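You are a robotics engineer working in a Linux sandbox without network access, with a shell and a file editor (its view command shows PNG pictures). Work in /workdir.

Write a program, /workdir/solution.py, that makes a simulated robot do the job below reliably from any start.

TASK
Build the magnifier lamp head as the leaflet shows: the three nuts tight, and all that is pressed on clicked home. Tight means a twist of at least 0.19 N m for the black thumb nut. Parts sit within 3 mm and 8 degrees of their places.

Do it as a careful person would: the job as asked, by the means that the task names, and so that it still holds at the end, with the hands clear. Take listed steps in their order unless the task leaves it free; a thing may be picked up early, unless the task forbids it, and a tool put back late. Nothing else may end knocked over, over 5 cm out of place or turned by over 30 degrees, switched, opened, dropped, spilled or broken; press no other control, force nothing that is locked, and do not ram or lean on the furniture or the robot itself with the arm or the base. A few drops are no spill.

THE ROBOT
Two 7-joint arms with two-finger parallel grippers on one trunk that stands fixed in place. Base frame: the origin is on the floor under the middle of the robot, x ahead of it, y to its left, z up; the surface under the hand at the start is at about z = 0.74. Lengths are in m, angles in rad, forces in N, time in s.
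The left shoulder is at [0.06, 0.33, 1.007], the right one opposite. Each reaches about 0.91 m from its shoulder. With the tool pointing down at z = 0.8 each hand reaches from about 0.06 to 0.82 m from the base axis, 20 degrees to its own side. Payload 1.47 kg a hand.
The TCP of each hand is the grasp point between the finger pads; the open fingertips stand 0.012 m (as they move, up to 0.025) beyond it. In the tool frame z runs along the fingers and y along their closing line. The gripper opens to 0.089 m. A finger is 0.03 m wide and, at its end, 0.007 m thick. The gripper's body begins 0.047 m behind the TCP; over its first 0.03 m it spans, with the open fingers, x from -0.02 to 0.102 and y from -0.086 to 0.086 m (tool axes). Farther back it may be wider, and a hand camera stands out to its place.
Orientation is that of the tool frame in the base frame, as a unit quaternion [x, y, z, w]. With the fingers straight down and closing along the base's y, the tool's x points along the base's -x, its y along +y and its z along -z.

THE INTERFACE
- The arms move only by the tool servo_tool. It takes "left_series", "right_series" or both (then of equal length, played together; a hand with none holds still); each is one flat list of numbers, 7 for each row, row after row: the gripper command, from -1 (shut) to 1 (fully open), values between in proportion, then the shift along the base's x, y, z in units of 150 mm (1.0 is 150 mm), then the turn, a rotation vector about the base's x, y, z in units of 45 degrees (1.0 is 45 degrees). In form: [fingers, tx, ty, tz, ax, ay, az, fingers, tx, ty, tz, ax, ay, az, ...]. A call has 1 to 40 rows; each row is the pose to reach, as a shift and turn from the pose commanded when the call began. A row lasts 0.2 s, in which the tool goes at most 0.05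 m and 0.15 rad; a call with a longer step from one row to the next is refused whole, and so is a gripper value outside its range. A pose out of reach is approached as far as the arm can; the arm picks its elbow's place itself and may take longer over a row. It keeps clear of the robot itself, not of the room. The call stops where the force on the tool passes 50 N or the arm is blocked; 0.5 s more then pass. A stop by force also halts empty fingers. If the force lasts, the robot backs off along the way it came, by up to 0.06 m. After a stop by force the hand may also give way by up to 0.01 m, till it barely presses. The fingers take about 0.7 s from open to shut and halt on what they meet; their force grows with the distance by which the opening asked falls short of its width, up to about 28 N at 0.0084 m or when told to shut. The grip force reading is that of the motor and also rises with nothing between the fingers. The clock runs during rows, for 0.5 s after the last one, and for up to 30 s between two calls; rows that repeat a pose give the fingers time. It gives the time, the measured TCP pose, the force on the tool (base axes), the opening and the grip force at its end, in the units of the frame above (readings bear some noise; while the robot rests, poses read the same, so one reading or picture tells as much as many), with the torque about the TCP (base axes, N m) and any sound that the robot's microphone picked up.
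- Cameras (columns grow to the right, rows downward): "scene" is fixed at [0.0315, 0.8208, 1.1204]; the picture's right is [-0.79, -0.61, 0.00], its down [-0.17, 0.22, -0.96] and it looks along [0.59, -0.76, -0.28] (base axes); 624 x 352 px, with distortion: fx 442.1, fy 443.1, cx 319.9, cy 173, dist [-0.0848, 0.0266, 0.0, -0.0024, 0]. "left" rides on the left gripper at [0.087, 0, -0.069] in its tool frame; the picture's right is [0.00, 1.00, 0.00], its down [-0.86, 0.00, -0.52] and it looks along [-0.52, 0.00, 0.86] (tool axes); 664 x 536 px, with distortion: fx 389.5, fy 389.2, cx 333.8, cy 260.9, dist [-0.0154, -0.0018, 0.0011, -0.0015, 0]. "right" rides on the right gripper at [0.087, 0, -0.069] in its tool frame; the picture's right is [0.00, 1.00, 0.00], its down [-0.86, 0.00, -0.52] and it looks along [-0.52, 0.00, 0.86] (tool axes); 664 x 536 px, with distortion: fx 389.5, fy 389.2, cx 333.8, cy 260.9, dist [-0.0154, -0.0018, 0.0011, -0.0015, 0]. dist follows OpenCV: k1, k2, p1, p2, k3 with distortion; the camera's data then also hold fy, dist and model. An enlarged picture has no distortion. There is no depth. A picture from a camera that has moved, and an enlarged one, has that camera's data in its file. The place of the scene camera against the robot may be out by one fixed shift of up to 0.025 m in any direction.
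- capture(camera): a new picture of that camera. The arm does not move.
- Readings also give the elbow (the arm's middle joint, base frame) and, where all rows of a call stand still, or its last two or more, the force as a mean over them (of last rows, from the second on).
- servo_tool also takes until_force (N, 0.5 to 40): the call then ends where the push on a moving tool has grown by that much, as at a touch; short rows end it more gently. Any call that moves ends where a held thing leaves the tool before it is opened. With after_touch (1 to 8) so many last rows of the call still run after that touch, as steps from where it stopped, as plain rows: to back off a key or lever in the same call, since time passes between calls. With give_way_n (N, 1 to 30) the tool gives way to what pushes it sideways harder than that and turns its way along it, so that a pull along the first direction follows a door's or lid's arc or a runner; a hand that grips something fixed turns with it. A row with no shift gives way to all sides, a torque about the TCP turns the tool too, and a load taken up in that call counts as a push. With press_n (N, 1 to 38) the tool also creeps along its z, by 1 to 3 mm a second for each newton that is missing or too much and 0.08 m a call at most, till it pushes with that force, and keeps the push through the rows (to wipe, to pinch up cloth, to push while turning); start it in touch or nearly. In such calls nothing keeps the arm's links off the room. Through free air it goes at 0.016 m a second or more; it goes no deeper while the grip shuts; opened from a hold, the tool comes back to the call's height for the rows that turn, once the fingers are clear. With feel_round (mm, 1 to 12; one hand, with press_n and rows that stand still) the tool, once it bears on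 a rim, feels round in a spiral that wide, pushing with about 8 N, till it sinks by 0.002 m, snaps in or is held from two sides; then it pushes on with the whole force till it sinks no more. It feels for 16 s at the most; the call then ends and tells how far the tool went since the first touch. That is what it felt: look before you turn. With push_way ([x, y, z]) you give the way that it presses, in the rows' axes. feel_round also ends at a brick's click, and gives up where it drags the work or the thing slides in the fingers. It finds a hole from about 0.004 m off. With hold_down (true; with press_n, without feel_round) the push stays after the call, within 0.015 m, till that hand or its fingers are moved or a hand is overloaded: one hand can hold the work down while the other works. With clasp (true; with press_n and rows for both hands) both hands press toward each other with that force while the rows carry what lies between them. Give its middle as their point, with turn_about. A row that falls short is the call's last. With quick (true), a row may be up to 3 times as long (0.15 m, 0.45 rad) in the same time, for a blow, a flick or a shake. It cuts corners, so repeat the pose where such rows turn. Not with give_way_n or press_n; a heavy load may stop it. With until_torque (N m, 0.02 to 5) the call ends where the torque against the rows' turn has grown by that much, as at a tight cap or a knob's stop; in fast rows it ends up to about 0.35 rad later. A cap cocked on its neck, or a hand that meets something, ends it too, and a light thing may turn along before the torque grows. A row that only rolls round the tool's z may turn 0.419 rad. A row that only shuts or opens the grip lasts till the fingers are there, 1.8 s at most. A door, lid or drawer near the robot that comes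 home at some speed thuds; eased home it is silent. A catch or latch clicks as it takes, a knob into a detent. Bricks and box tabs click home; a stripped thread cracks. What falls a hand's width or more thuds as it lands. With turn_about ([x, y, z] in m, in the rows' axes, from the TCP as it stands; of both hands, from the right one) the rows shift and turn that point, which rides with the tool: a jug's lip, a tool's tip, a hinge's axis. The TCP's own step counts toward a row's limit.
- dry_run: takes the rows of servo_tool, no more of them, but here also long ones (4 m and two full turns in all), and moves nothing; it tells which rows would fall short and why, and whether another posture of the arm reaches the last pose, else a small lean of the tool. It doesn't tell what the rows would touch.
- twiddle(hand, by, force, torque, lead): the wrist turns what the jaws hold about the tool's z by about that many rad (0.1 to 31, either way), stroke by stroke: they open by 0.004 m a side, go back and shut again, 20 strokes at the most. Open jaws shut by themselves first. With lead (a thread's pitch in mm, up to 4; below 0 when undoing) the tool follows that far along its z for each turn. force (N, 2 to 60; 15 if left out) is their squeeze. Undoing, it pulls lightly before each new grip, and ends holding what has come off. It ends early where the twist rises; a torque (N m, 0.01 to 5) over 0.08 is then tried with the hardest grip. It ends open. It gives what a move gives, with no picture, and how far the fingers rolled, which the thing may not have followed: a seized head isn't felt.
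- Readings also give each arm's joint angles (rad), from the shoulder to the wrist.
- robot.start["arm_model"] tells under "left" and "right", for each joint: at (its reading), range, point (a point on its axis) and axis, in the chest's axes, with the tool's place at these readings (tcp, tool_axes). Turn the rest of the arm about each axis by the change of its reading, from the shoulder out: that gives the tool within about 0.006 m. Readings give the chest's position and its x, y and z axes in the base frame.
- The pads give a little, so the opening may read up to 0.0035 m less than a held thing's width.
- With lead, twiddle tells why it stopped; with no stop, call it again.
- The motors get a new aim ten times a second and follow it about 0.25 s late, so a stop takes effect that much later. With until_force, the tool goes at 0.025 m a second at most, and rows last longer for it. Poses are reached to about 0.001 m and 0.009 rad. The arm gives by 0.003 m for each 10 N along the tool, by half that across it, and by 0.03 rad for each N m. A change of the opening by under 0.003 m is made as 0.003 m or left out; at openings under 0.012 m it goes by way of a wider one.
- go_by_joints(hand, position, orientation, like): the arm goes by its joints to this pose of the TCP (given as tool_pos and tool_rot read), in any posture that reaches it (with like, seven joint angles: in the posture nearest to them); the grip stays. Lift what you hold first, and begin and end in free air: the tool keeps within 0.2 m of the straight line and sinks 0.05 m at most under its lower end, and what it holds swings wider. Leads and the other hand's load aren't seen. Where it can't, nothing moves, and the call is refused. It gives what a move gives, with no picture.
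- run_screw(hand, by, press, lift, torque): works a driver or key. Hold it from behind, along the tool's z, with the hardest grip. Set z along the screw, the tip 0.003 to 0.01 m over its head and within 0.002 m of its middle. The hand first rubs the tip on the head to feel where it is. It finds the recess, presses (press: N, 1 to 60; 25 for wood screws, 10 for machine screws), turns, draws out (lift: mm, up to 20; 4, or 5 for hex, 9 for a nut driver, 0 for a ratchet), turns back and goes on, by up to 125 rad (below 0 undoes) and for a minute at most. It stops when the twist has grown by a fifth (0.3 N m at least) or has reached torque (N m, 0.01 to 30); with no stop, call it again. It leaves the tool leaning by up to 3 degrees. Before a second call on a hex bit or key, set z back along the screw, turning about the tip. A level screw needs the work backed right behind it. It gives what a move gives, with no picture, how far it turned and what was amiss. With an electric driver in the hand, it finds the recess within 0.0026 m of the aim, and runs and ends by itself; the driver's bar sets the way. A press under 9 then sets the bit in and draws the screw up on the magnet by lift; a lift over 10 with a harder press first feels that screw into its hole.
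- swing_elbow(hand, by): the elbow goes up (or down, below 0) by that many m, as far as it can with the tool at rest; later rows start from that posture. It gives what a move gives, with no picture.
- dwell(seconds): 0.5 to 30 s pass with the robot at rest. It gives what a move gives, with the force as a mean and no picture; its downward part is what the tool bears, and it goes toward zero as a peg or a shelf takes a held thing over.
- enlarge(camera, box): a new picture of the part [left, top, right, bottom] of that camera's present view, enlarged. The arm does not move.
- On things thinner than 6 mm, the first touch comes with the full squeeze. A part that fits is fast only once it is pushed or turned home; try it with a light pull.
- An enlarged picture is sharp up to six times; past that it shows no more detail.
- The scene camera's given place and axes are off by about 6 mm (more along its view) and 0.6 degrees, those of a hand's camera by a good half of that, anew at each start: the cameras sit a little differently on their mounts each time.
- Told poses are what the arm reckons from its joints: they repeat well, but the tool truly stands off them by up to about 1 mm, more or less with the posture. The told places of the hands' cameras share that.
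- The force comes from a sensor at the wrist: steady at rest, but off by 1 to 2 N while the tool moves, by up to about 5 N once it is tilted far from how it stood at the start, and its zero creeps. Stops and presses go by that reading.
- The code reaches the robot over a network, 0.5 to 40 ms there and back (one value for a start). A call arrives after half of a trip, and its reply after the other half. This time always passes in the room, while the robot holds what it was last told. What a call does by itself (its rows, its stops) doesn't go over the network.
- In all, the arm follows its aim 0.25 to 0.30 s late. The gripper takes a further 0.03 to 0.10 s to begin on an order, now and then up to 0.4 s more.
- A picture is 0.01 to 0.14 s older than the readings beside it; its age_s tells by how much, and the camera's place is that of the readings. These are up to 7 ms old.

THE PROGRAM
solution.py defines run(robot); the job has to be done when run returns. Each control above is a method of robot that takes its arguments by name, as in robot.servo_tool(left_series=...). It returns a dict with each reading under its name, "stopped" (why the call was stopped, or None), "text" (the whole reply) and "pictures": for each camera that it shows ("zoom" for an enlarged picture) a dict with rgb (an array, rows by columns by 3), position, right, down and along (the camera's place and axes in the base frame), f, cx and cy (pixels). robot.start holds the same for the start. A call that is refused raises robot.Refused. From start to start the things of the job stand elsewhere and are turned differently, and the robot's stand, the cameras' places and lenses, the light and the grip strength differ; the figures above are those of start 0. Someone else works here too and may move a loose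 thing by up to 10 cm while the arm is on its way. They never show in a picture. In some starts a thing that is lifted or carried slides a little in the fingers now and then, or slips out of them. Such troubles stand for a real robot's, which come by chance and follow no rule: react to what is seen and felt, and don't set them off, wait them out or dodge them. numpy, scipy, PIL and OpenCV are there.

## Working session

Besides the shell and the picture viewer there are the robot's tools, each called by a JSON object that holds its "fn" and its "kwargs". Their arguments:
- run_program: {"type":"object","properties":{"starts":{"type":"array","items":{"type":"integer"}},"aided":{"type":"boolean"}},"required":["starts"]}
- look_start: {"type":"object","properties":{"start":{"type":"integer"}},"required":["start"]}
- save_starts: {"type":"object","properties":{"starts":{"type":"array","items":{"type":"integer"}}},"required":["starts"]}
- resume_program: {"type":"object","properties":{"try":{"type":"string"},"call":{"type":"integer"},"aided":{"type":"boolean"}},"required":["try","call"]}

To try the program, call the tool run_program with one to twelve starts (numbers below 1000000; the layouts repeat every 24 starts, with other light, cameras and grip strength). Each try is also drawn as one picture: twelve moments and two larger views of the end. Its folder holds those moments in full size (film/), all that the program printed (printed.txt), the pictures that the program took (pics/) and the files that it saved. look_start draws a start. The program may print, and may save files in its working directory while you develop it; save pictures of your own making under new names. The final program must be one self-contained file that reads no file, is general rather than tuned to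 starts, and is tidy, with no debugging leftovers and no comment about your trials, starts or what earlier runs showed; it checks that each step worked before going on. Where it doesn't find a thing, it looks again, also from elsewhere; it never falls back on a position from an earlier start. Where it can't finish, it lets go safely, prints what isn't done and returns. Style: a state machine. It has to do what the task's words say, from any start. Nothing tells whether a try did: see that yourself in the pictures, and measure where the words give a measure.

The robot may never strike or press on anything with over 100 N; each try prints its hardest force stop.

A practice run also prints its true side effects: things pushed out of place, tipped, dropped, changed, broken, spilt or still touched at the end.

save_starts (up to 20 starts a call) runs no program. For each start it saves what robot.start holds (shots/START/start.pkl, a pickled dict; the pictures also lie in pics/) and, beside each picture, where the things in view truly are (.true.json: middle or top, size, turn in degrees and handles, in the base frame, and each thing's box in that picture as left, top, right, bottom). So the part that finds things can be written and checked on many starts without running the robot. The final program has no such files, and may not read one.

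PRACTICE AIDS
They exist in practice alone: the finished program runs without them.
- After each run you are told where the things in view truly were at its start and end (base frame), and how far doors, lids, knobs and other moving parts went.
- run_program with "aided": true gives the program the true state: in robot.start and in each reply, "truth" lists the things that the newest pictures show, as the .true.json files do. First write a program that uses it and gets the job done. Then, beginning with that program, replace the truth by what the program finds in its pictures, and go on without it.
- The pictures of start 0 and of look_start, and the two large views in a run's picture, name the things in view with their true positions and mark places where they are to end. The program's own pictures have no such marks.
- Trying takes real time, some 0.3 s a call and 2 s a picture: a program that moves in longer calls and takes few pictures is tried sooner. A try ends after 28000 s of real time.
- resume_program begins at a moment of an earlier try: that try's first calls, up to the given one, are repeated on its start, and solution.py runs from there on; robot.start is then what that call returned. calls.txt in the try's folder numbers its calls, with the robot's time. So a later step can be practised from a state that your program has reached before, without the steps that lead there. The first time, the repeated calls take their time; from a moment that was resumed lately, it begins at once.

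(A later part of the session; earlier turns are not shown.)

View /tmp/m.png

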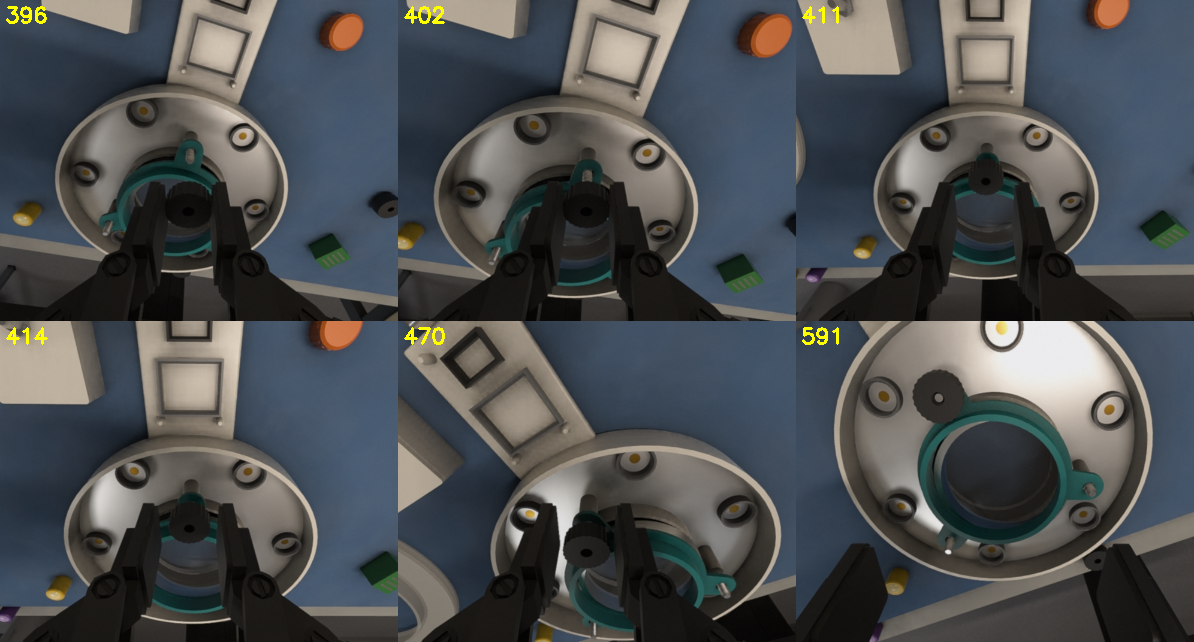

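View /tmp/bays.png

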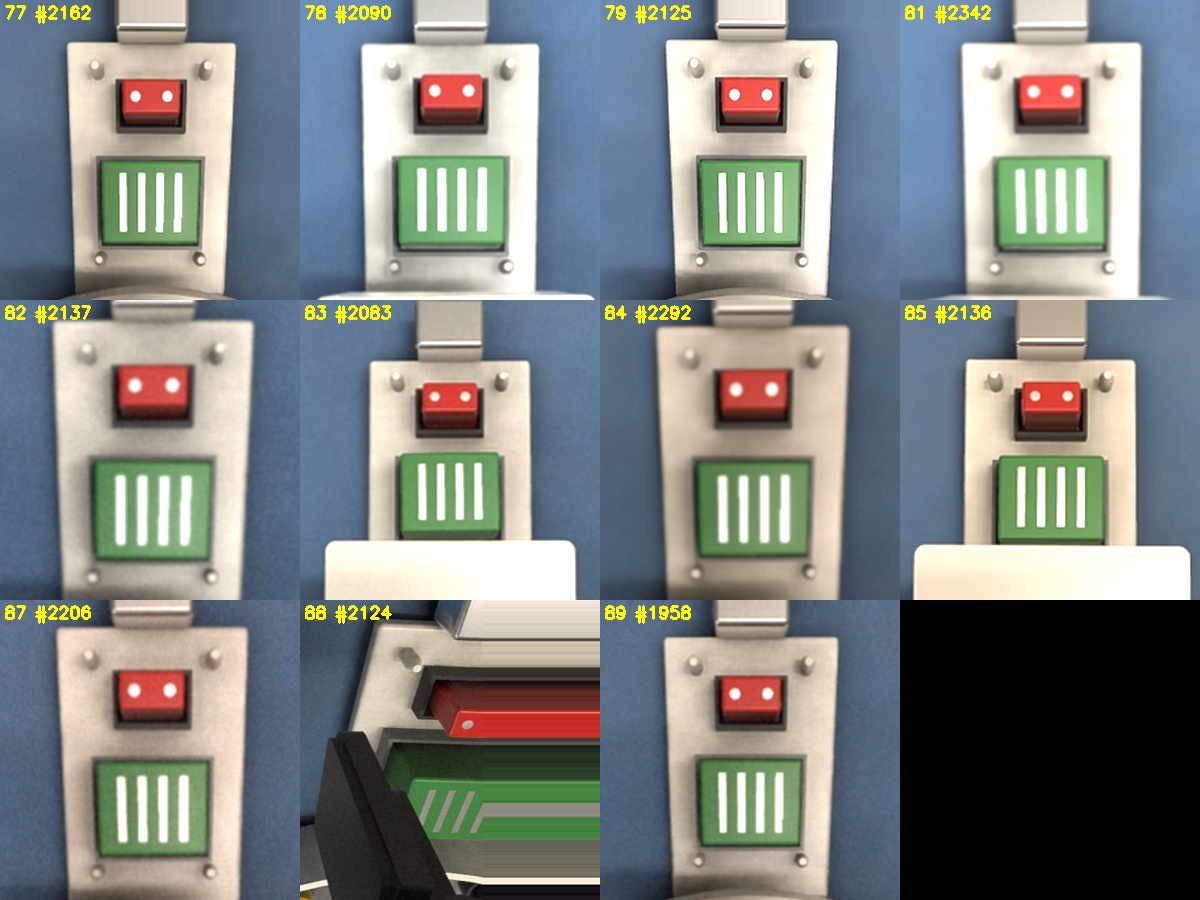

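```bash
cd /workdir; ls; wc -l src/*; cmp solution.py dev/final_050.py && echo same
```

```text
dev
lib0.py
lib1.py
mont.py
pics
runs
shots
solution.py
src
src_bak_0100
src_bak_0240
src_bak_0330
src_bak_0350
src_bak_0430
src_bak_0530
src_bak_1030
src_bak_2233
src_bak_2335
start0
   259 src/a_geometry.py
   252 src/b_parts.py
   477 src/c_vision.py
   365 src/d_arm.py
   262 src/e_bench.py
   327 src/f_plans.py
   727 src/g_job.py
  2669 total
same
```

```bash
cd /workdir; cat src/f_plans.py
```

```text
# ---------------------------------------------------------------------------------------------
# The choice of grasps
# ---------------------------------------------------------------------------------------------

SPINS = np.arange(24) * 15 * DEG
PICK_PITCHES = np.array([-10, -5, 0, 5, 12, 22, 35, 48]) * DEG
PITCH_RANGE = -12 * DEG, 72 * DEG
TOPPLE_LIMIT = 24 * DEG
NUT_WIDTH = 24 * MM
RIM_OPENING = 16 * MM
STROKE = 64 * DEG
TOOL_BODY = Shape([Block((-20, -50, -77), (20, 50, -47)), Block((-32, -50, -120), (35, 50, -77)),
                   Block((60, -25, -95), (105, 25, -47)), Block((-57, -25, -120), (-31, 25, -78)),
                   *(Tube(0, 48, z - 30, z) for z in range(-120, -300, -30))])


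@functools.lru_cache(maxsize=None)
def tool_points(*gaps):
    """Points all over the tool, with its fingers at each of these openings."""
    return np.concatenate([TOOL_BODY.skin(16 * MM),
                           *(block.skin(max(4 * MM, (block.high - block.low).min() / 2))
                             for gap in gaps for block in fingers(gap).solids)])


def fingertips(width, play):
    """Points round the ends of the fingers while they close on this width."""
    return np.array([(x * MM, side * (gap / 2 + out * MM), tip_length(gap) - back * MM)
                     for side in (1, -1) for gap, out in ((width, 0), (width + play, 7))
                     for x in range(-16, 17, 8) for back in (0, 12)])


def tool_at(corner, pitch, gap):
    """The tool's pose with the low corner of its fingertips at this point."""
    R = attitude(0.0, pitch)
    return Pose(corner - R @ (-16 * MM, 0, tip_length(gap)), R)


@dataclass
class Plan:
    """How an arm takes a thing, and what then.

    It goes to its seat with this spin, or else is set down where the finishers can take it.
    """
    arm: Arm
    thing: Thing
    grasp: Pose
    width: float
    opening: float
    merit: float
    spin: float = None
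    release_pitch: float = 0.0
    finishers: list = None

    @property
    def pick(self):
        """The tool's pose at the thing; it leans a little where the arm is too short otherwise."""
        tool = self.thing.pose @ self.grasp
        lean = np.clip((7 * MM - self.arm.slack(tool)) / WRIST_BEHIND, 0, 5 * DEG)
        if self.thing.kind.small or not lean:
            return tool
        tip = tool @ (UP * tip_length(self.width))
        R = turn(np.cross(heading(azimuth(self.arm.wrist(tool))), UP) * lean)
        return Pose(tip + R @ (tool.p - tip), R @ tool.R)


def shortlist(plans):
    """The best few plans of each arm, best first."""
    tried = collections.Counter()
    for plan in sorted(plans, key=lambda plan: -plan.merit):
        tried[plan.arm] += 1
        if tried[plan.arm] <= 6:
            yield plan


class Planner:
    def __init__(self, bench, arms):
        self.bench, self.arms = bench, arms
        self.balked = set()

    def rate(self, arm, tool, gaps, but=None, least=1 * MM):
        """From 0 to 2 for a pose in reach and clear of things, else minus infinity."""
        comfort = arm.comfort(tool)
        if comfort < 0:
            return -np.inf
        twists = arm.twist_at(tool) + DEG * np.array([-30, 0, 30])
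        if tool.R[2, 2] > -0.75 and self.bench.wrist_clearance(
                np.array([arm.wrist_joint(tool, twist) for twist in twists])) < 0:
            return -np.inf
        clearance = self.bench.clearance(tool @ tool_points(*gaps), but)
        return comfort + min(clearance / (5 * MM), 1) if clearance >= least else -np.inf

    def at_seat(self, seat, spin, grasp, height):
        return self.bench.housing @ seat.pose(height) @ level(yaw=spin) @ grasp

    def at_nut(self, seat, flip, swing=0.0):
        """The tool's pose round a nut, outward of it so that the fingers swing past the collar."""
        grasp = Pose((10 * MM, 0, tip_length(NUT_WIDTH)), attitude(flip))
        return self.at_seat(seat, azimuth(seat.at) + swing, grasp, seat.home + 6.7)

    def seatings(self, arm, seat, thing):
        """For each of the kind's grips: its grasp, its width, and its rating at each spin."""
        kind = seat.kind
        for pitch, *corner in kind.grips:
            width, point = kind.body.reach(corner)
            grasp = tool_at(point, pitch * DEG, width)
            spins = SPINS[::12] if kind.symmetry == 2 else SPINS
            ratings = {spin: self.rate(arm, self.at_seat(seat, spin, grasp, seat.clear_at),
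                                       (width, width + kind.letting_go), thing) - pitch / 50
                       for spin in spins}
            yield grasp, width, {spin: r for spin, r in ratings.items() if r > -np.inf}

    def to_seat(self, thing, seat, favourite):
        """The best plan that takes an upright thing straight to its seat, if there is one."""
        kind, plans, self.balked = thing.kind, [], set()
        if thing.pose.tilt > (6 if kind.small else 40) * DEG:
            return None
        for arm in self.arms:
            for grasp, width, seatings in self.seatings(arm, seat, thing):
                spins = SPINS[::12] if kind.symmetry == 2 else SPINS
                for spin in spins if seatings else ():
                    plan = Plan(arm, thing, level(yaw=spin) @ grasp, width, width + 11 * MM, 0.0)
                    pick = plan.pick
                    rating = self.rate(arm, pick, (width, plan.opening), thing, 1.5 * MM)
                    options = [
                        (there - 0.25 * abs(arm.twist_at(pick) - arm.twist_at(
                            self.at_seat(seat, other, grasp, seat.entered))), other - spin)
                        for other, there in seatings.items() if rating > -np.inf
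                        if not kind.symmetry or abs(wrap((other - spin) * kind.symmetry)) < 0.01]
                    if options:
                        there, plan.spin = max(options)
                        plan.merit = rating + there + arm.slack(pick) + 0.7 * (arm is favourite)
                        plans.append(plan)
        self.balked = {plan.arm for plan in plans}
        return next((plan for plan in shortlist(plans) if plan.arm.can_reach(
            [plan.pick, self.at_seat(seat, plan.spin, plan.grasp, seat.entered)])), None)

    def loose_grasps(self, thing, play):
        """Families of grasps from which the thing can be set down again.

        Gives for each whether the thing then stands, and its plans without an arm, best first.
        """
        shape, up = thing.kind.shape, thing.pose.R[2]
        aside, deep = (grid.ravel() * MM for grid in
                       np.meshgrid(np.arange(-17.5, 18, 2.5), np.arange(-4, 14, 1.0)))
        shifts = np.column_stack([aside, 0 * aside, deep])
        bands = 10 * np.round(aside / (7.5 * MM)) + np.round(deep / (6 * MM))
        holds = [hold for hold in thing.kind.body.holds(up) if abs(hold.axis @ up) < 0.4]
        for hold, sign, pitch in itertools.product(holds, (1, -1), PICK_PITCHES):
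            y = sign * hold.axis
            down = np.cross(y, np.cross(y, up))
            z = turn(y * pitch) @ down / np.linalg.norm(down)
            tip = UP * tip_length(hold.width)
            R = np.transpose([np.cross(y, z), y, z])
            base = Pose(hold.contacts.mean(axis=0) - R @ tip, R)
            inside = base.inverse() @ hold.contacts - tip - shifts[:, None]
            touching = (abs(inside[..., 0]) < 15 * MM) & (inside[..., 2] < -2 * MM)
            cover = touching.mean(axis=1)
            depth = -(inside[..., 2] * touching).sum(axis=1) / np.maximum(touching.sum(axis=1), 1)
            tips = base @ (fingertips(hold.width, play) + shifts[:, None])
            ends = thing.pose @ tips
            above = np.minimum(self.bench.above_ground(ends), tips[..., 2] - hold.floor)
            room = np.where(cover > 0.15, above.min(axis=1) - 0.8 * MM, 0)
            if thing.kind.small:
                near = self.bench.room(ends[room > 0].reshape(-1, 3), thing)
                room[room > 0] = np.minimum(room[room > 0], near.reshape(-1, ends.shape[1]).min(1))
            merits = (np.minimum(cover / 0.6, 1) + np.minimum(depth / (12 * MM), 0.5)
                      + np.minimum(room / (7 * MM), 0.3) - abs(aside) / 0.05 - abs(pitch) / 1.75)
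            for quarters in (0, 1, -1) if abs(y[2]) < 0.5 else (None,):
                wanted = pitch if quarters is None else wrap(pitch_of(R) - quarters * np.pi / 2)
                release = np.clip(wanted, *PITCH_RANGE)
                upward = attitude(0.0, release)[2]
                foot = (base.inverse() @ shape.points @ upward).min() - shifts @ upward
                lowest = (tool_points(hold.width) @ upward).min()
                usable = np.flatnonzero((room > 1 * MM) & (lowest - foot > 2 * MM))
                if abs(wanted - release) < TOPPLE_LIMIT and len(usable):
                    order = usable[np.argsort(-merits[usable])]
                    firsts = order[np.sort(np.unique(bands[order], return_index=True)[1])]
                    yield quarters == 0, [
                        Plan(None, thing, base @ Pose(shifts[i]), hold.width, hold.width + play,
                             merits[i] - 2 * abs(wanted - release), release_pitch=release)
                        for i in firsts]

    def feasible(self, arm, family):
        """Those plans of a family that the arm can carry out."""
        for plan in (replace(plan, arm=arm) for plan in family):
            gaps, least = (plan.width, plan.opening), 0.15 * (plan.opening - plan.width)
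            plan.merit += self.rate(arm, plan.pick, gaps, plan.thing, least) / 2
            if plan.merit > -np.inf:
                yield plan

    def finishers(self, thing, seat):
        """The arms that can get to the seat with the thing."""
        return [arm for arm in self.arms
                if any(ratings for *_, ratings in self.seatings(arm, seat, thing))]

    def to_rest(self, thing, finishers):
        """The best plan that sets the thing down where and how these arms can take it better."""
        finishers = [arm for arm in finishers if arm not in self.balked] or finishers
        for play in (10 * MM, 4.5 * MM):
            families = sorted(self.loose_grasps(thing, play), key=lambda pair: -pair[1][0].merit)
            for stands in (True, False):
                plans = []
                for (upright, family), arm in itertools.product(families, self.arms):
                    if upright == stands and len(plans) < 60:
                        plans += itertools.islice(self.feasible(arm, family), 2)
                for plan in shortlist(plans):
                    plan.finishers, pick = finishers, [plan.pick]
                    if plan.arm.can_reach(pick) and next(self.rests(plan, pick), None):
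                        return plan
        return None

    def rests(self, plan, before=()):
        """Poses of the tool that set the thing on a free spot within the finishers' reach."""
        arm, thing, shape = plan.arm, plan.thing, plan.thing.kind.shape
        spots, spare = self.bench.free_spots(thing)
        stretch = np.min([np.linalg.norm((spots - other.shoulder)[:, :2], axis=1)
                          for other in plan.finishers], axis=0)
        cost = (np.linalg.norm(spots - thing.middle, axis=1) - 5 * spare
                + 5 * np.maximum(stretch - 0.62, 0) + 5 * np.maximum(0.3 - stretch, 0))
        twist, asked, choices = arm.twist_at(plan.pick), 0, []
        for index in np.argsort(cost)[:150]:
            if any(apart(spots[index], other) < 0.03 for other in choices):
                continue
            choices.append(spots[index])
            options = []
            for yaw in SPINS:
                tool = Pose(R=attitude(yaw, plan.release_pitch))
                held = tool @ plan.grasp.inverse()
                tool.p = (spots[index] - (held @ shape.middle) * (1, 1, 0)
                          - UP * (held @ shape.points)[:, 2].min())
                outward = heading(azimuth(spots[index] - arm.shoulder))
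                rating = self.rate(arm, tool, (plan.width, plan.opening), thing, 4 * MM)
                options.append((rating - 0.15 * abs(arm.twist_at(tool) - twist)
                                + 0.7 * held.R[:, 2] @ outward, yaw, tool))
            for rating, _, tool in sorted(options, reverse=True)[:9:4]:
                if rating > 0.5:
                    if arm.can_reach([*before, tool]):
                        yield tool
                    asked += 1
            if asked > 8:
                return

    def drags(self, thing):
        """Short ways along which the thing can slide, first those toward room and easy reach."""
        bench, shape, options = self.bench, thing.kind.shape, []
        halo = np.concatenate([circle(shape.radius / MM + out, z, count=16)[:, :3]
                               for out in (0, 6, 12) for z in (-3, 8)]) + thing.middle

        def leeway(drag):
            points = thing.pose @ shape.points + drag
            return min(bench.room(points, thing).min(), bench.above_ground(points).min(), 0)

        least = leeway(0) - 2 * MM
        for angle in SPINS:
            for drag in np.arange(5, 45, 5)[:, None] * MM * heading(angle):
                if leeway(drag) < least or not bench.on_table(thing.middle + drag - (0.01, 0, 0)):
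                    break
                stretch = min(apart(thing.middle + drag, arm.shoulder) for arm in self.arms)
                options.append((np.mean(bench.room(halo + drag, thing) > 0) + np.linalg.norm(drag)
                                - 2 * abs(stretch - 0.5), len(options), drag))
        return [drag for *_, drag in sorted(options, reverse=True)]

    def for_nudge(self, thing):
        """An arm, its pose with shut fingertips on the thing's top, and a way to drag it."""
        points = thing.pose @ thing.kind.shape.points
        top = points[points[:, 2] > points[:, 2].max() - 1 * MM].mean(axis=0)
        options = []
        for arm, twist, x, y in itertools.product(self.arms, SPINS, (0, 8, 15), (0, -6, 6)):
            tool = arm.vantage(top, twist, tip_length(0.0)) @ Pose((x * MM, y * MM, 0))
            rating = self.rate(arm, tool, (0.0,), thing) - x / 20 - abs(y) / 10
            if rating > -np.inf:
                options.append((rating, len(options), arm, tool))
        for drag, (*_, arm, tool) in itertools.product(self.drags(thing)[:40],
                                                       sorted(options, reverse=True)[:20]):
            if all(self.rate(arm, tool.shifted(part * drag), (0.0,), thing) > -np.inf
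                   for part in (1, 0.5)) and arm.can_reach([tool]):
                return arm, tool, drag
        raise Trouble(f"no hand can take or move the {thing.kind.name}")

    def for_press(self, thing, seat, arms):
        """An arm, and its pose with the fingertips on the seated part's top."""
        kind, options = seat.kind, []
        top = UP * kind.shape.solids[0].lid()[0, 2]
        for arm, pitch, spin in itertools.product(arms, (0, 12, 24, 36), SPINS):
            corner = top - (0 if pitch else 16 * MM, 0, 0)
            tool = self.at_seat(seat, spin, tool_at(corner, pitch * DEG, kind.straddle), seat.home)
            rating = self.rate(arm, tool, (kind.straddle,), thing, 2 * MM)
            options.append((rating - pitch / 30 - 0.1 * abs(arm.twist_at(tool) - arm.twist)
                            + 0.5 * (arm is arms[0]), len(options), arm, tool))
        for rating, _, arm, tool in sorted(options, reverse=True)[:8]:
            if rating > -np.inf and arm.can_reach([tool]):
                return arm, tool
        raise Trouble(f"no hand can press the {kind.name} home")

    def slack_over(self, seats, shift):
        """What an upright hand has to spare at the worst of these seats, the housing shifted so."""
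        spots = [self.at_nut(seat, 0.0).p if seat.kind is NUT
                 else self.bench.housing @ seat.pose(seat.mouth + 20).p for seat in seats]
        return min((max(arm.slack(Pose(spot + shift, attitude(0.0))) for arm in self.arms)
                    for spot in spots), default=np.inf)

    def at_rim(self, shift):
        """The tool's pose where it pinches the housing's rim to pull it by this shift."""
        corner = np.array([-16, 98.8, 20.5]) * MM
        return level(self.bench.housing.p, azimuth(shift) - np.pi / 2) @ tool_at(corner, 0, 4 * MM)

    def for_drawing_near(self, seats):
        """An arm and a small shift of the housing that brings these seats into easy reach.

        It leaves room for the fingers at the loose parts, as far as that can be.
        """
        bench, options = self.bench, []
        others = [thing.obstacle() for thing in bench.things if not bench.in_housing(thing.middle)]
        for length, angle in itertools.product(np.arange(4, 44, 2) * MM, SPINS):
            shift = length * heading(angle)
            if self.slack_over(seats, shift) > 12 * MM:
                skin = bench.housing.shifted(shift) @ HOUSING.skin(0.01)
                rooms = [shape.distance(pose.inverse() @ skin).min() for shape, pose in others]
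                crowding = sum(max(20 * MM - room, 0) + 3 * max(4 * MM - room, 0) for room in rooms)
                options.append((length + 2 * crowding, angle, shift))
        for *_, shift in sorted(options):
            arm = min(self.arms, key=lambda arm: apart(bench.housing.p + 10 * shift, arm.shoulder))
            if self.rate(arm, self.at_rim(shift), (RIM_OPENING,)) > -np.inf:
                return arm, shift
        raise Trouble("the housing is out of reach")
```

```bash
cd /workdir; sed -n 1,470p src/g_job.py
```

```text
# ---------------------------------------------------------------------------------------------
# The state machine
# ---------------------------------------------------------------------------------------------

SNUG_TORQUE = 0.11
TIGHT_TORQUE = 0.2
AMPLE_TORQUE = 0.265
THREAD_PITCH = 1.0
THREAD_LENGTH = 5.7
NUT_OPENING = 30 * MM
MOST_SETBACKS = 10
MOST_TRIES = 24


class State(enum.Enum):
    """Each state is worked by the method of Job with its name, which gives the next state."""
    EXPLORE = enum.auto()
    CALIBRATE = enum.auto()
    SURVEY = enum.auto()
    DRAW_NEAR = enum.auto()
    CHOOSE = enum.auto()
    REOPEN = enum.auto()
    INSPECT = enum.auto()
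    DECIDE = enum.auto()
    PLAN_GRASP = enum.auto()
    NUDGE = enum.auto()
    PICK = enum.auto()
    SET_DOWN = enum.auto()
    ALIGN = enum.auto()
    INSERT = enum.auto()
    RUN_DOWN = enum.auto()
    TIGHTEN = enum.auto()
    UNSCREW = enum.auto()
    PRESS = enum.auto()
    PRESS_WITH_BOTH = enum.auto()
    TICK_OFF = enum.auto()
    RECOVER = enum.auto()
    GIVE_UP = enum.auto()
    FINISH = enum.auto()
    DONE = enum.auto()


FASTENING = {Fixing.SCREWED: State.RUN_DOWN, Fixing.PRESSED: State.PRESS,
             Fixing.PRESSED_BY_BOTH: State.PRESS_WITH_BOTH}


class Job:
    def __init__(self, robot):
        readings = dict(robot.start)
        self.robot = robot
        self.arms = [Arm(robot, side, readings) for side in ("left", "right")]
        self.arms[0].partner, self.arms[1].partner = self.arms[::-1]
        self.uncalibrated = list(self.arms)
        self.bench = self.planner = None
        self.open_seats = list(LEAFLET)
        self.taken_up = set()  # seats on which work has begun
        self.in_doubt = set()  # seats to look at before a part is fetched for them
        self.pressed = set()  # seats whose part has been pressed with the full force
        self.threaded = []  # seats whose nut has caught its thread
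        self.stack_in_doubt = False
        self.twists_due = [(seat, hard) for hard in (False, True, True, True)
                           for seat in LEAFLET if seat.kind is NUT]
        self.thing = self.plan = None
        self.inspector = None
        self.second_opinion = False
        self.carrying = False
        self.setbacks = self.tries = 0

    def run(self):
        state = State.EXPLORE
        while state is not State.DONE:
            try:
                state = getattr(self, state.name.lower())()
            except (Trouble, self.robot.Refused) as trouble:
                state = self.setback(state, trouble)

    def setback(self, state, trouble):
        print(f"{state.name}: {trouble}")
        self.setbacks += 1
        if state is State.FINISH and self.setbacks > MOST_SETBACKS:
            return State.DONE
        if state is State.GIVE_UP:
            return State.FINISH
        return State.GIVE_UP if self.setbacks > MOST_SETBACKS else State.RECOVER

    @property
    def seat(self):
        return self.open_seats[0]

    @property
    def target(self):
        return self.bench.housing @ self.seat.pose().p

    @property
    def nuts_are_on(self):
        return not any(seat.kind is NUT for seat in self.open_seats)

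    @property
    def swing(self):
        """After a setback things are looked at from other sides, this far round."""
        return 25 * DEG * (0, 1, -1)[self.setbacks % 3]

    def open_again(self, seat):
        self.bench.seated.pop(seat, None)
        self.open_seats = sorted({seat, *self.open_seats}, key=LEAFLET.index)

    def use(self, arm):
        """Gives the bench to this arm; the other one gets out of its way."""
        arm.partner.park()
        self.arm = arm
        return arm

    def nearest_arm(self, point):
        return min(self.arms, key=lambda arm: apart(point, arm.shoulder) - 0.03 * (arm is self.arm))

    # Getting to know the bench

    def explore(self):
        """Finds the housing anywhere in front of the robot."""
        for (x, y), arm in itertools.product(((0.36, 0.1), (0.25, 0.1), (0.5, 0.25)), self.arms):
            self.use(arm).travel(Pose((x, y * arm.sign, 1.05), attitude(np.pi + 0.15 * arm.sign)))
            chart = Chart((x - 0.15, -0.45), (x + 0.55, 0.45))
            for guess in chart.search([arm.look()], HOUSING, MAT_Z)[:2]:
                arm.travel(arm.vantage(guess.p, -120 * DEG * arm.sign, 0.17))
                result = find_housing([arm.look()], guess, loose=True)
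                if result:
                    self.bench = Bench(level((*result.pose.p[:2], MAT_Z), result.pose.yaw))
                    self.planner = Planner(self.bench, self.arms)
                    return State.CALIBRATE
        raise Trouble("the housing is not in sight")

    def calibrate(self):
        """Learns how high each hand truly is, how its camera sits, and that one's colour cast."""
        for arm in sorted(self.uncalibrated, key=lambda arm: arm is not self.arm):
            self.use(arm).feel_height(self.bench.housing.p)
            centre = self.bench.housing.p + 0.01 * UP
            aside = np.cross(UP, heading(azimuth(centre - arm.shoulder)))
            stations = [(-130, 0.17, 0.05), (-90, 0.17, -0.05), (-45, 0.10, 0), (0, 0.17, 0),
                        (50, 0.17, 0), (90, 0.10, 0), (130, 0.17, 0)]
            views = []
            for twist, distance, offset in stations[::1 if arm.twist < 0 else -1]:
                arm.travel(arm.vantage(centre + offset * aside, twist * DEG, distance))
                views.append(arm.look())
            result = calibrate(views, self.bench.housing, [])
            if result is None:
                self.bench = None
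                raise Trouble(f"the {arm.side} camera does not see the housing well")
            arm.camera.correction, self.bench.housing = result
            mat = np.concatenate([view.rgb[view.painted(MAT_BLUE) > 0] for view in views])
            gains = MAT_RGB / np.median(mat, axis=0)
            arm.camera.balance = gains / gains.mean()
            self.uncalibrated.remove(arm)
        return State.SURVEY

    def survey(self):
        """Looks over the whole bench."""
        centre = self.bench.mat[1].p if self.bench.mat else self.bench.housing.p + (0.04, 0, 0)
        views = []
        for arm in sorted(self.arms, key=lambda arm: arm is not self.arm):
            self.use(arm)
            way = 1 if arm.twist < 0 else -1
            for offset, twist in ((0.35, -90), (0.11, -90), (0.11, 90), (0.35, 90)):
                point = centre + (-0.02, offset * arm.sign, 0)
                arm.travel(arm.vantage(point, way * twist * DEG + self.swing, 0.25))
                views.append(arm.look())
        self.in_doubt = self.taken_up.intersection(self.open_seats)
        if self.bench.mat is None:
            self.bench.find_mat(views)
        else:
            self.relocate(views)
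        kinds = list(dict.fromkeys(seat.kind for seat in self.open_seats))
        self.bench.take_stock(views, kinds)
        return State.DRAW_NEAR

    def relocate(self, views):
        """Finds the housing anew, for it may have been moved; a loose part may hide much of it."""
        bench = self.bench
        for guess in [bench.housing, *bench.chart().search(views, HOUSING, MAT_Z)[:2]]:
            arm = self.use(self.nearest_arm(guess.p))
            arm.travel(arm.vantage(guess.p, self.swing, 0.15))
            above = [arm.look()]
            if bench.seek(above, guess.p, 0.02) or bench.seek(above, guess.p, 0.12, self.in_doubt):
                return
        raise Trouble("the housing is not in sight")

    def draw_near(self):
        """Pulls the housing by its rim where a stud or socket is too far for an upright hand."""
        bench, planner = self.bench, self.planner
        seats = [seat for seat in (*self.open_seats, *(seat for seat, _ in self.twists_due))
                 if seat.kind in (NUT, YELLOW_BULB, PURPLE_BULB)]
        if planner.slack_over(seats, 0 * UP) > 8 * MM:
            return State.CHOOSE
        for thing in bench.unknown_round_housing():
            self.examine(self.use(self.nearest_arm(thing.middle)), thing)
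        arm, shift = planner.for_drawing_near(seats)
        self.use(arm).opening = RIM_OPENING
        arm.travel(arm.overhead(planner.at_rim(shift)))
        bench.locate([arm.look()])
        pinch = planner.at_rim(shift)
        arm.approach(pinch.shifted(0.012 * UP))
        arm.settle(pinch.shifted(0.012 * UP), 0.6 * MM)
        arm.approach(pinch)
        arm.grip(0.0)
        arm.shift(shift * (1 + 1.5 * MM / np.linalg.norm(shift)), 3 * MM, until_force=20)
        arm.grip(RIM_OPENING)
        arm.rise()
        before, bench.housing = bench.housing, bench.housing.shifted(shift)
        bench.locate([arm.look()])
        if apart(before.p, bench.housing.p) < 0.5 * np.linalg.norm(shift):
            raise Trouble("the housing did not come along")
        return State.DRAW_NEAR

    # Fetching a part

    def choose(self):
        """Takes up the next step of the leaflet."""
        if self.twists_due and self.nuts_are_on:
            return State.TIGHTEN
        if not self.open_seats:
            return State.FINISH
        seat, bench = self.seat, self.bench
        if seat not in self.taken_up:
            self.taken_up.add(seat)
            self.setbacks = self.tries = 0
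        if seat in self.in_doubt:
            self.in_doubt.remove(seat)
            bench.things.append(Thing(seat.kind, bench.housing @ seat.pose()))
        things = [thing for thing in bench.things if thing.kind is seat.kind]
        if not things:
            raise Trouble(f"no {seat.kind.name} is in sight")
        if self.stack_in_doubt and not any(map(bench.covers_stack, bench.things)):
            return State.REOPEN
        return self.turn_to(min(things, key=lambda thing: (
            apart(thing.middle, self.target) > 0.012, bench.doubts(thing),
            apart(thing.middle, self.target) if self.tries else 0)))

    def turn_to(self, thing):
        self.thing, self.second_opinion = thing, False
        self.inspector = self.nearest_arm(thing.middle)
        return State.INSPECT

    def reopen(self):
        """Has the topmost ring looked at again, for it may be moved until all nuts are on."""
        rings = [seat for seat in LEAFLET if seat.kind.stacked and seat in self.bench.seated]
        if rings and not self.nuts_are_on:
            self.open_again(rings[-1])
            self.in_doubt.add(rings[-1])
        self.stack_in_doubt = False
        return State.CHOOSE

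    def examine(self, arm, thing):
        """Learns how the thing lies; if it is not there, it is struck off the list."""
        shape, point = thing.kind.shape, thing.middle.copy()
        distance = 0.13 if thing.kind.wide else 0.085
        views = arm.look_round(point, shape.radius + 0.03, distance, self.swing)
        cover = [(shape, thing.pose)]
        if apart(point, self.bench.housing.p) < 0.07 and not self.bench.refit(views, cover):
            self.bench.locate([arm.look()], cover)
        at_seat = thing.kind is self.seat.kind and apart(point, self.target) < 0.012
        pose = self.bench.recognise(views, thing, self.seat if at_seat else None)
        if pose is None or self.bench.has_twin(thing, pose @ shape.middle):
            self.bench.things.remove(thing)
            self.bench.phantoms.append(thing)
            return False
        thing.pose, thing.known = pose, True
        if pose.tilt < 3 * DEG and not at_seat:
            thing.pose = level(thing.middle - shape.middle, pose.yaw)
        return True

    def inspect(self):
        arm, thing = self.use(self.inspector), self.thing
        if not self.examine(arm, thing):
            if self.setbacks:
                return State.CHOOSE
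            raise Trouble(f"the {thing.kind.name} is not where it was")
        for other in self.bench.unknown_neighbours(thing):
            self.examine(arm, other)
        return State.DECIDE

    def looks_fixed(self):
        """Whether a part that sits in its seat needs nothing more."""
        seat = self.seat
        proud = self.bench.misfit(self.thing.pose, seat)[1] - seat.home
        if seat in self.pressed:
            return proud < (1.0 if seat.kind.small else 0.6)
        return seat.kind.stacked or (seat.kind is NUT and proud < 1.8)

    def hands_over(self, arm):
        """Lets this arm inspect the thing too, but only once; tells whether it is to do so now."""
        self.second_opinion = arm is not self.inspector and not self.second_opinion
        if self.second_opinion:
            self.inspector = arm
        return self.second_opinion

    def decide(self):
        """Decides what the part needs next."""
        seat = self.seat
        seated = self.thing.kind is seat.kind and self.bench.sits_in(self.thing, seat)
        if seated and self.looks_fixed():
            return State.TICK_OFF
        if self.tries >= MOST_TRIES:
            return State.GIVE_UP
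        self.tries += not self.second_opinion
        if seated:
            return FASTENING[seat.kind.fixing]
        if self.threaded and (seat.kind.stacked or seat in self.threaded):
            return State.INSPECT if self.hands_over(self.inspector.partner) else State.UNSCREW
        return State.PLAN_GRASP

    def plan_grasp(self):
        """Finds a grasp that takes the thing to its seat, or else to a free spot on the mat.

        What blocks the seat is set aside, and so is a ring that lies askew on others.
        """
        thing, seat, bench, planner = self.thing, self.seat, self.bench, self.planner
        due = thing.kind is seat.kind
        self.plan = planner.to_seat(thing, seat, self.inspector) if due else None
        if self.plan is None:
            finishers = planner.finishers(thing, seat) if due else self.arms
            if not finishers:
                return self.turn_to(bench.nearest_to(self.target, thing))
            self.plan = planner.to_rest(thing, finishers)
        elif bench.covers_stack(thing) and bench.seated:
            self.plan.finishers, self.stack_in_doubt = [self.plan.arm], True
        if self.hands_over(self.plan.arm if self.plan else self.inspector):
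            return State.INSPECT
        return State.PICK if self.plan else State.NUDGE

    def nudge(self):
        """Drags a part that no hand can take by its top, to where there is more room."""
        thing = self.thing
        arm, tool, drag = self.planner.for_nudge(thing)
        self.use(arm).opening = 0.0
        arm.travel(arm.overhead(tool))
        arm.approach(tool.shifted(12 * MM * UP), 0.01)
        arm.settle(tool.shifted(12 * MM * UP), 0.7 * MM)
        if arm.touch_down(16 * MM, 2):
            arm.shift(drag, 2 * MM, press_n=3, push_way=(-UP).tolist())
            thing.pose, thing.known = thing.pose.shifted(0.5 * drag), not thing.kind.small
        arm.rise()
        return State.INSPECT

    def pick(self):
        plan, thing, bench = self.plan, self.thing, self.bench
        arm, shape = self.use(plan.arm), thing.kind.shape
        arm.opening = max(plan.opening, 0.045)
        across = plan.pick.R[:, 1]
        away = UP - across * across[2]
        hover = plan.pick.shifted(away * 0.04)
        arm.travel(arm.overhead(hover))
        arm.approach(hover, 0.01)
        view = arm.look(thing.middle, shape.radius + 0.02)
        result = fit([view], shape, thing.pose, (3, 3, 0.3, 0.5, 0.5, 3), (3, 2, 1, 0.8, 0.8),
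                     bench.scenery())
        if result.share < 0.5 or apart(result.pose.p, thing.pose.p) > 2.5 * MM:
            return State.INSPECT
        arm.opening = plan.opening
        arm.settle(plan.pick.shifted(away * 0.018), 0.7 * MM)
        arm.approach(plan.pick, 2 * MM)
        arm.settle(plan.pick, 0.4 * MM)
        arm.snapped = False
        arm.grip(0.0)
        arm.rest()
        plan.grasp = plan.grasp @ Pose((plan.pick.inverse() @ arm.pose.p) * (1, 0, 1))
        self.carrying = True
        self.feel_hold()
        arm.rise()
        sag = LOAD_Z - (arm.pose @ plan.grasp.inverse() @ shape.points)[:, 2].min()
        if sag > 0:
            arm.shift(UP * sag, 0.013)
        self.feel_hold()
        return State.SET_DOWN if plan.finishers else State.ALIGN

    def holding(self):
        return self.carrying and -3.5 * MM < self.arm.gap - self.plan.width < 2.5 * MM

    def feel_hold(self):
        if not self.holding():
            raise Trouble(f"the fingers hold {self.arm.gap / MM:.1f} mm, not the "
                          f"{self.thing.kind.name}")

    def see_hold(self):
        """Learns from a picture how the thing sits in the fingers, for it may have slid."""
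        self.feel_hold()
        arm, plan, kind = self.arm, self.plan, self.thing.kind
        expected = arm.pose @ plan.grasp.inverse()
        view = arm.look(expected @ kind.shape.middle, kind.shape.radius + 0.012)
        result = fit_held(view, kind, view.tool @ plan.grasp.inverse())
        if result.share < 0.6 - 0.04 * self.setbacks:
            raise Trouble(f"the {kind.name} has moved in the fingers")
        plan.grasp = result.pose.inverse() @ view.tool

    def let_go(self, opening):
        self.thing.pose = self.arm.pose @ self.plan.grasp.inverse()
        self.arm.grip(opening)
        self.carrying = False

    def put_down(self):
        """Sets the held thing on a free spot of the mat."""
        arm, plan, name = self.arm, self.plan, self.thing.kind.name
        for rest in self.planner.rests(plan):
            arm.travel(arm.overhead(rest))
            wrist = arm.wrist_joint(rest, arm.twist)
            if self.bench.wrist_clearance(wrist[None]) > 0 and arm.can_reach([rest]):
                break
        else:
            raise Trouble(f"there is no place to set the {name} down")
        arm.approach(rest.shifted(UP * 12 * MM))
        if not arm.touch_down(20 * MM, 2.5):
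            raise Trouble(f"the {name} does not come down on the mat")
        opening = arm.gap + 10 * MM
        self.let_go(opening - 6 * MM)
        arm.grip(opening)
        arm.straighten()

    def set_down(self):
        thing = self.thing
        self.put_down()
        thing.known = not thing.kind.small
        self.inspector = min(self.arms, key=lambda other: apart(other.shoulder, thing.middle)
                             + apart(other.shoulder, self.target))
        due = thing.kind is self.seat.kind and not self.stack_in_doubt
        return State.INSPECT if due else State.CHOOSE

    # Putting a part in

    def goal(self, height):
        return self.planner.at_seat(self.seat, self.plan.spin, self.plan.grasp, height)

    def held(self, view):
        return [(self.thing.kind.shape, view.tool @ self.plan.grasp.inverse())]

    def height(self):
        """How high the held part is in the housing, in mm."""
        return self.bench.misfit(self.arm.pose @ self.plan.grasp.inverse(), self.seat)[1]

    def align(self):
        """Brings the part over its seat, by the pictures."""
        arm, seat, kind = self.arm, self.seat, self.seat.kind
        for _ in range(3):
            before = self.bench.housing
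            inward = before.R[:, 0] * min(84 - seat.at[0], 0) * 1.3 * MM
            arm.travel(arm.overhead(self.goal(seat.mouth).shifted(inward)))
            self.feel_hold()
            view = arm.look()
            self.bench.locate([view], self.held(view))
            if apart(before.p, self.bench.housing.p) < 0.01:
                break
        arm.move(arm.overhead(self.goal(seat.mouth)))
        arm.approach(self.goal(seat.mouth + 8), 0.01)
        self.see_hold()
        view = arm.look()
        self.bench.refit([view], self.held(view))
        goal = self.goal(seat.entered)
        if self.planner.rate(arm, goal, (self.plan.width,), self.thing, -1.5 * MM) == -np.inf:
            raise Trouble(f"the {kind.name} sits badly in the fingers")
        return State.INSERT

    def insert(self):
        """Lowers the part; where it meets the seat's rim, it tries again a little to the side."""
        arm, seat, kind = self.arm, self.seat, self.seat.kind
        offsets = [0 * UP] + [radius * MM * heading((angle + 30 * radius) * DEG)
                              for radius in (1.1, 2.2) for angle in (0, 180, 60, 240, 120, 300)]
        start = seat.mouth + 2.5
        for attempt, offset in enumerate(offsets):
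            arm.approach(self.goal(start).shifted(offset), 2 * MM)
            arm.settle(self.goal(start).shifted(offset))
```

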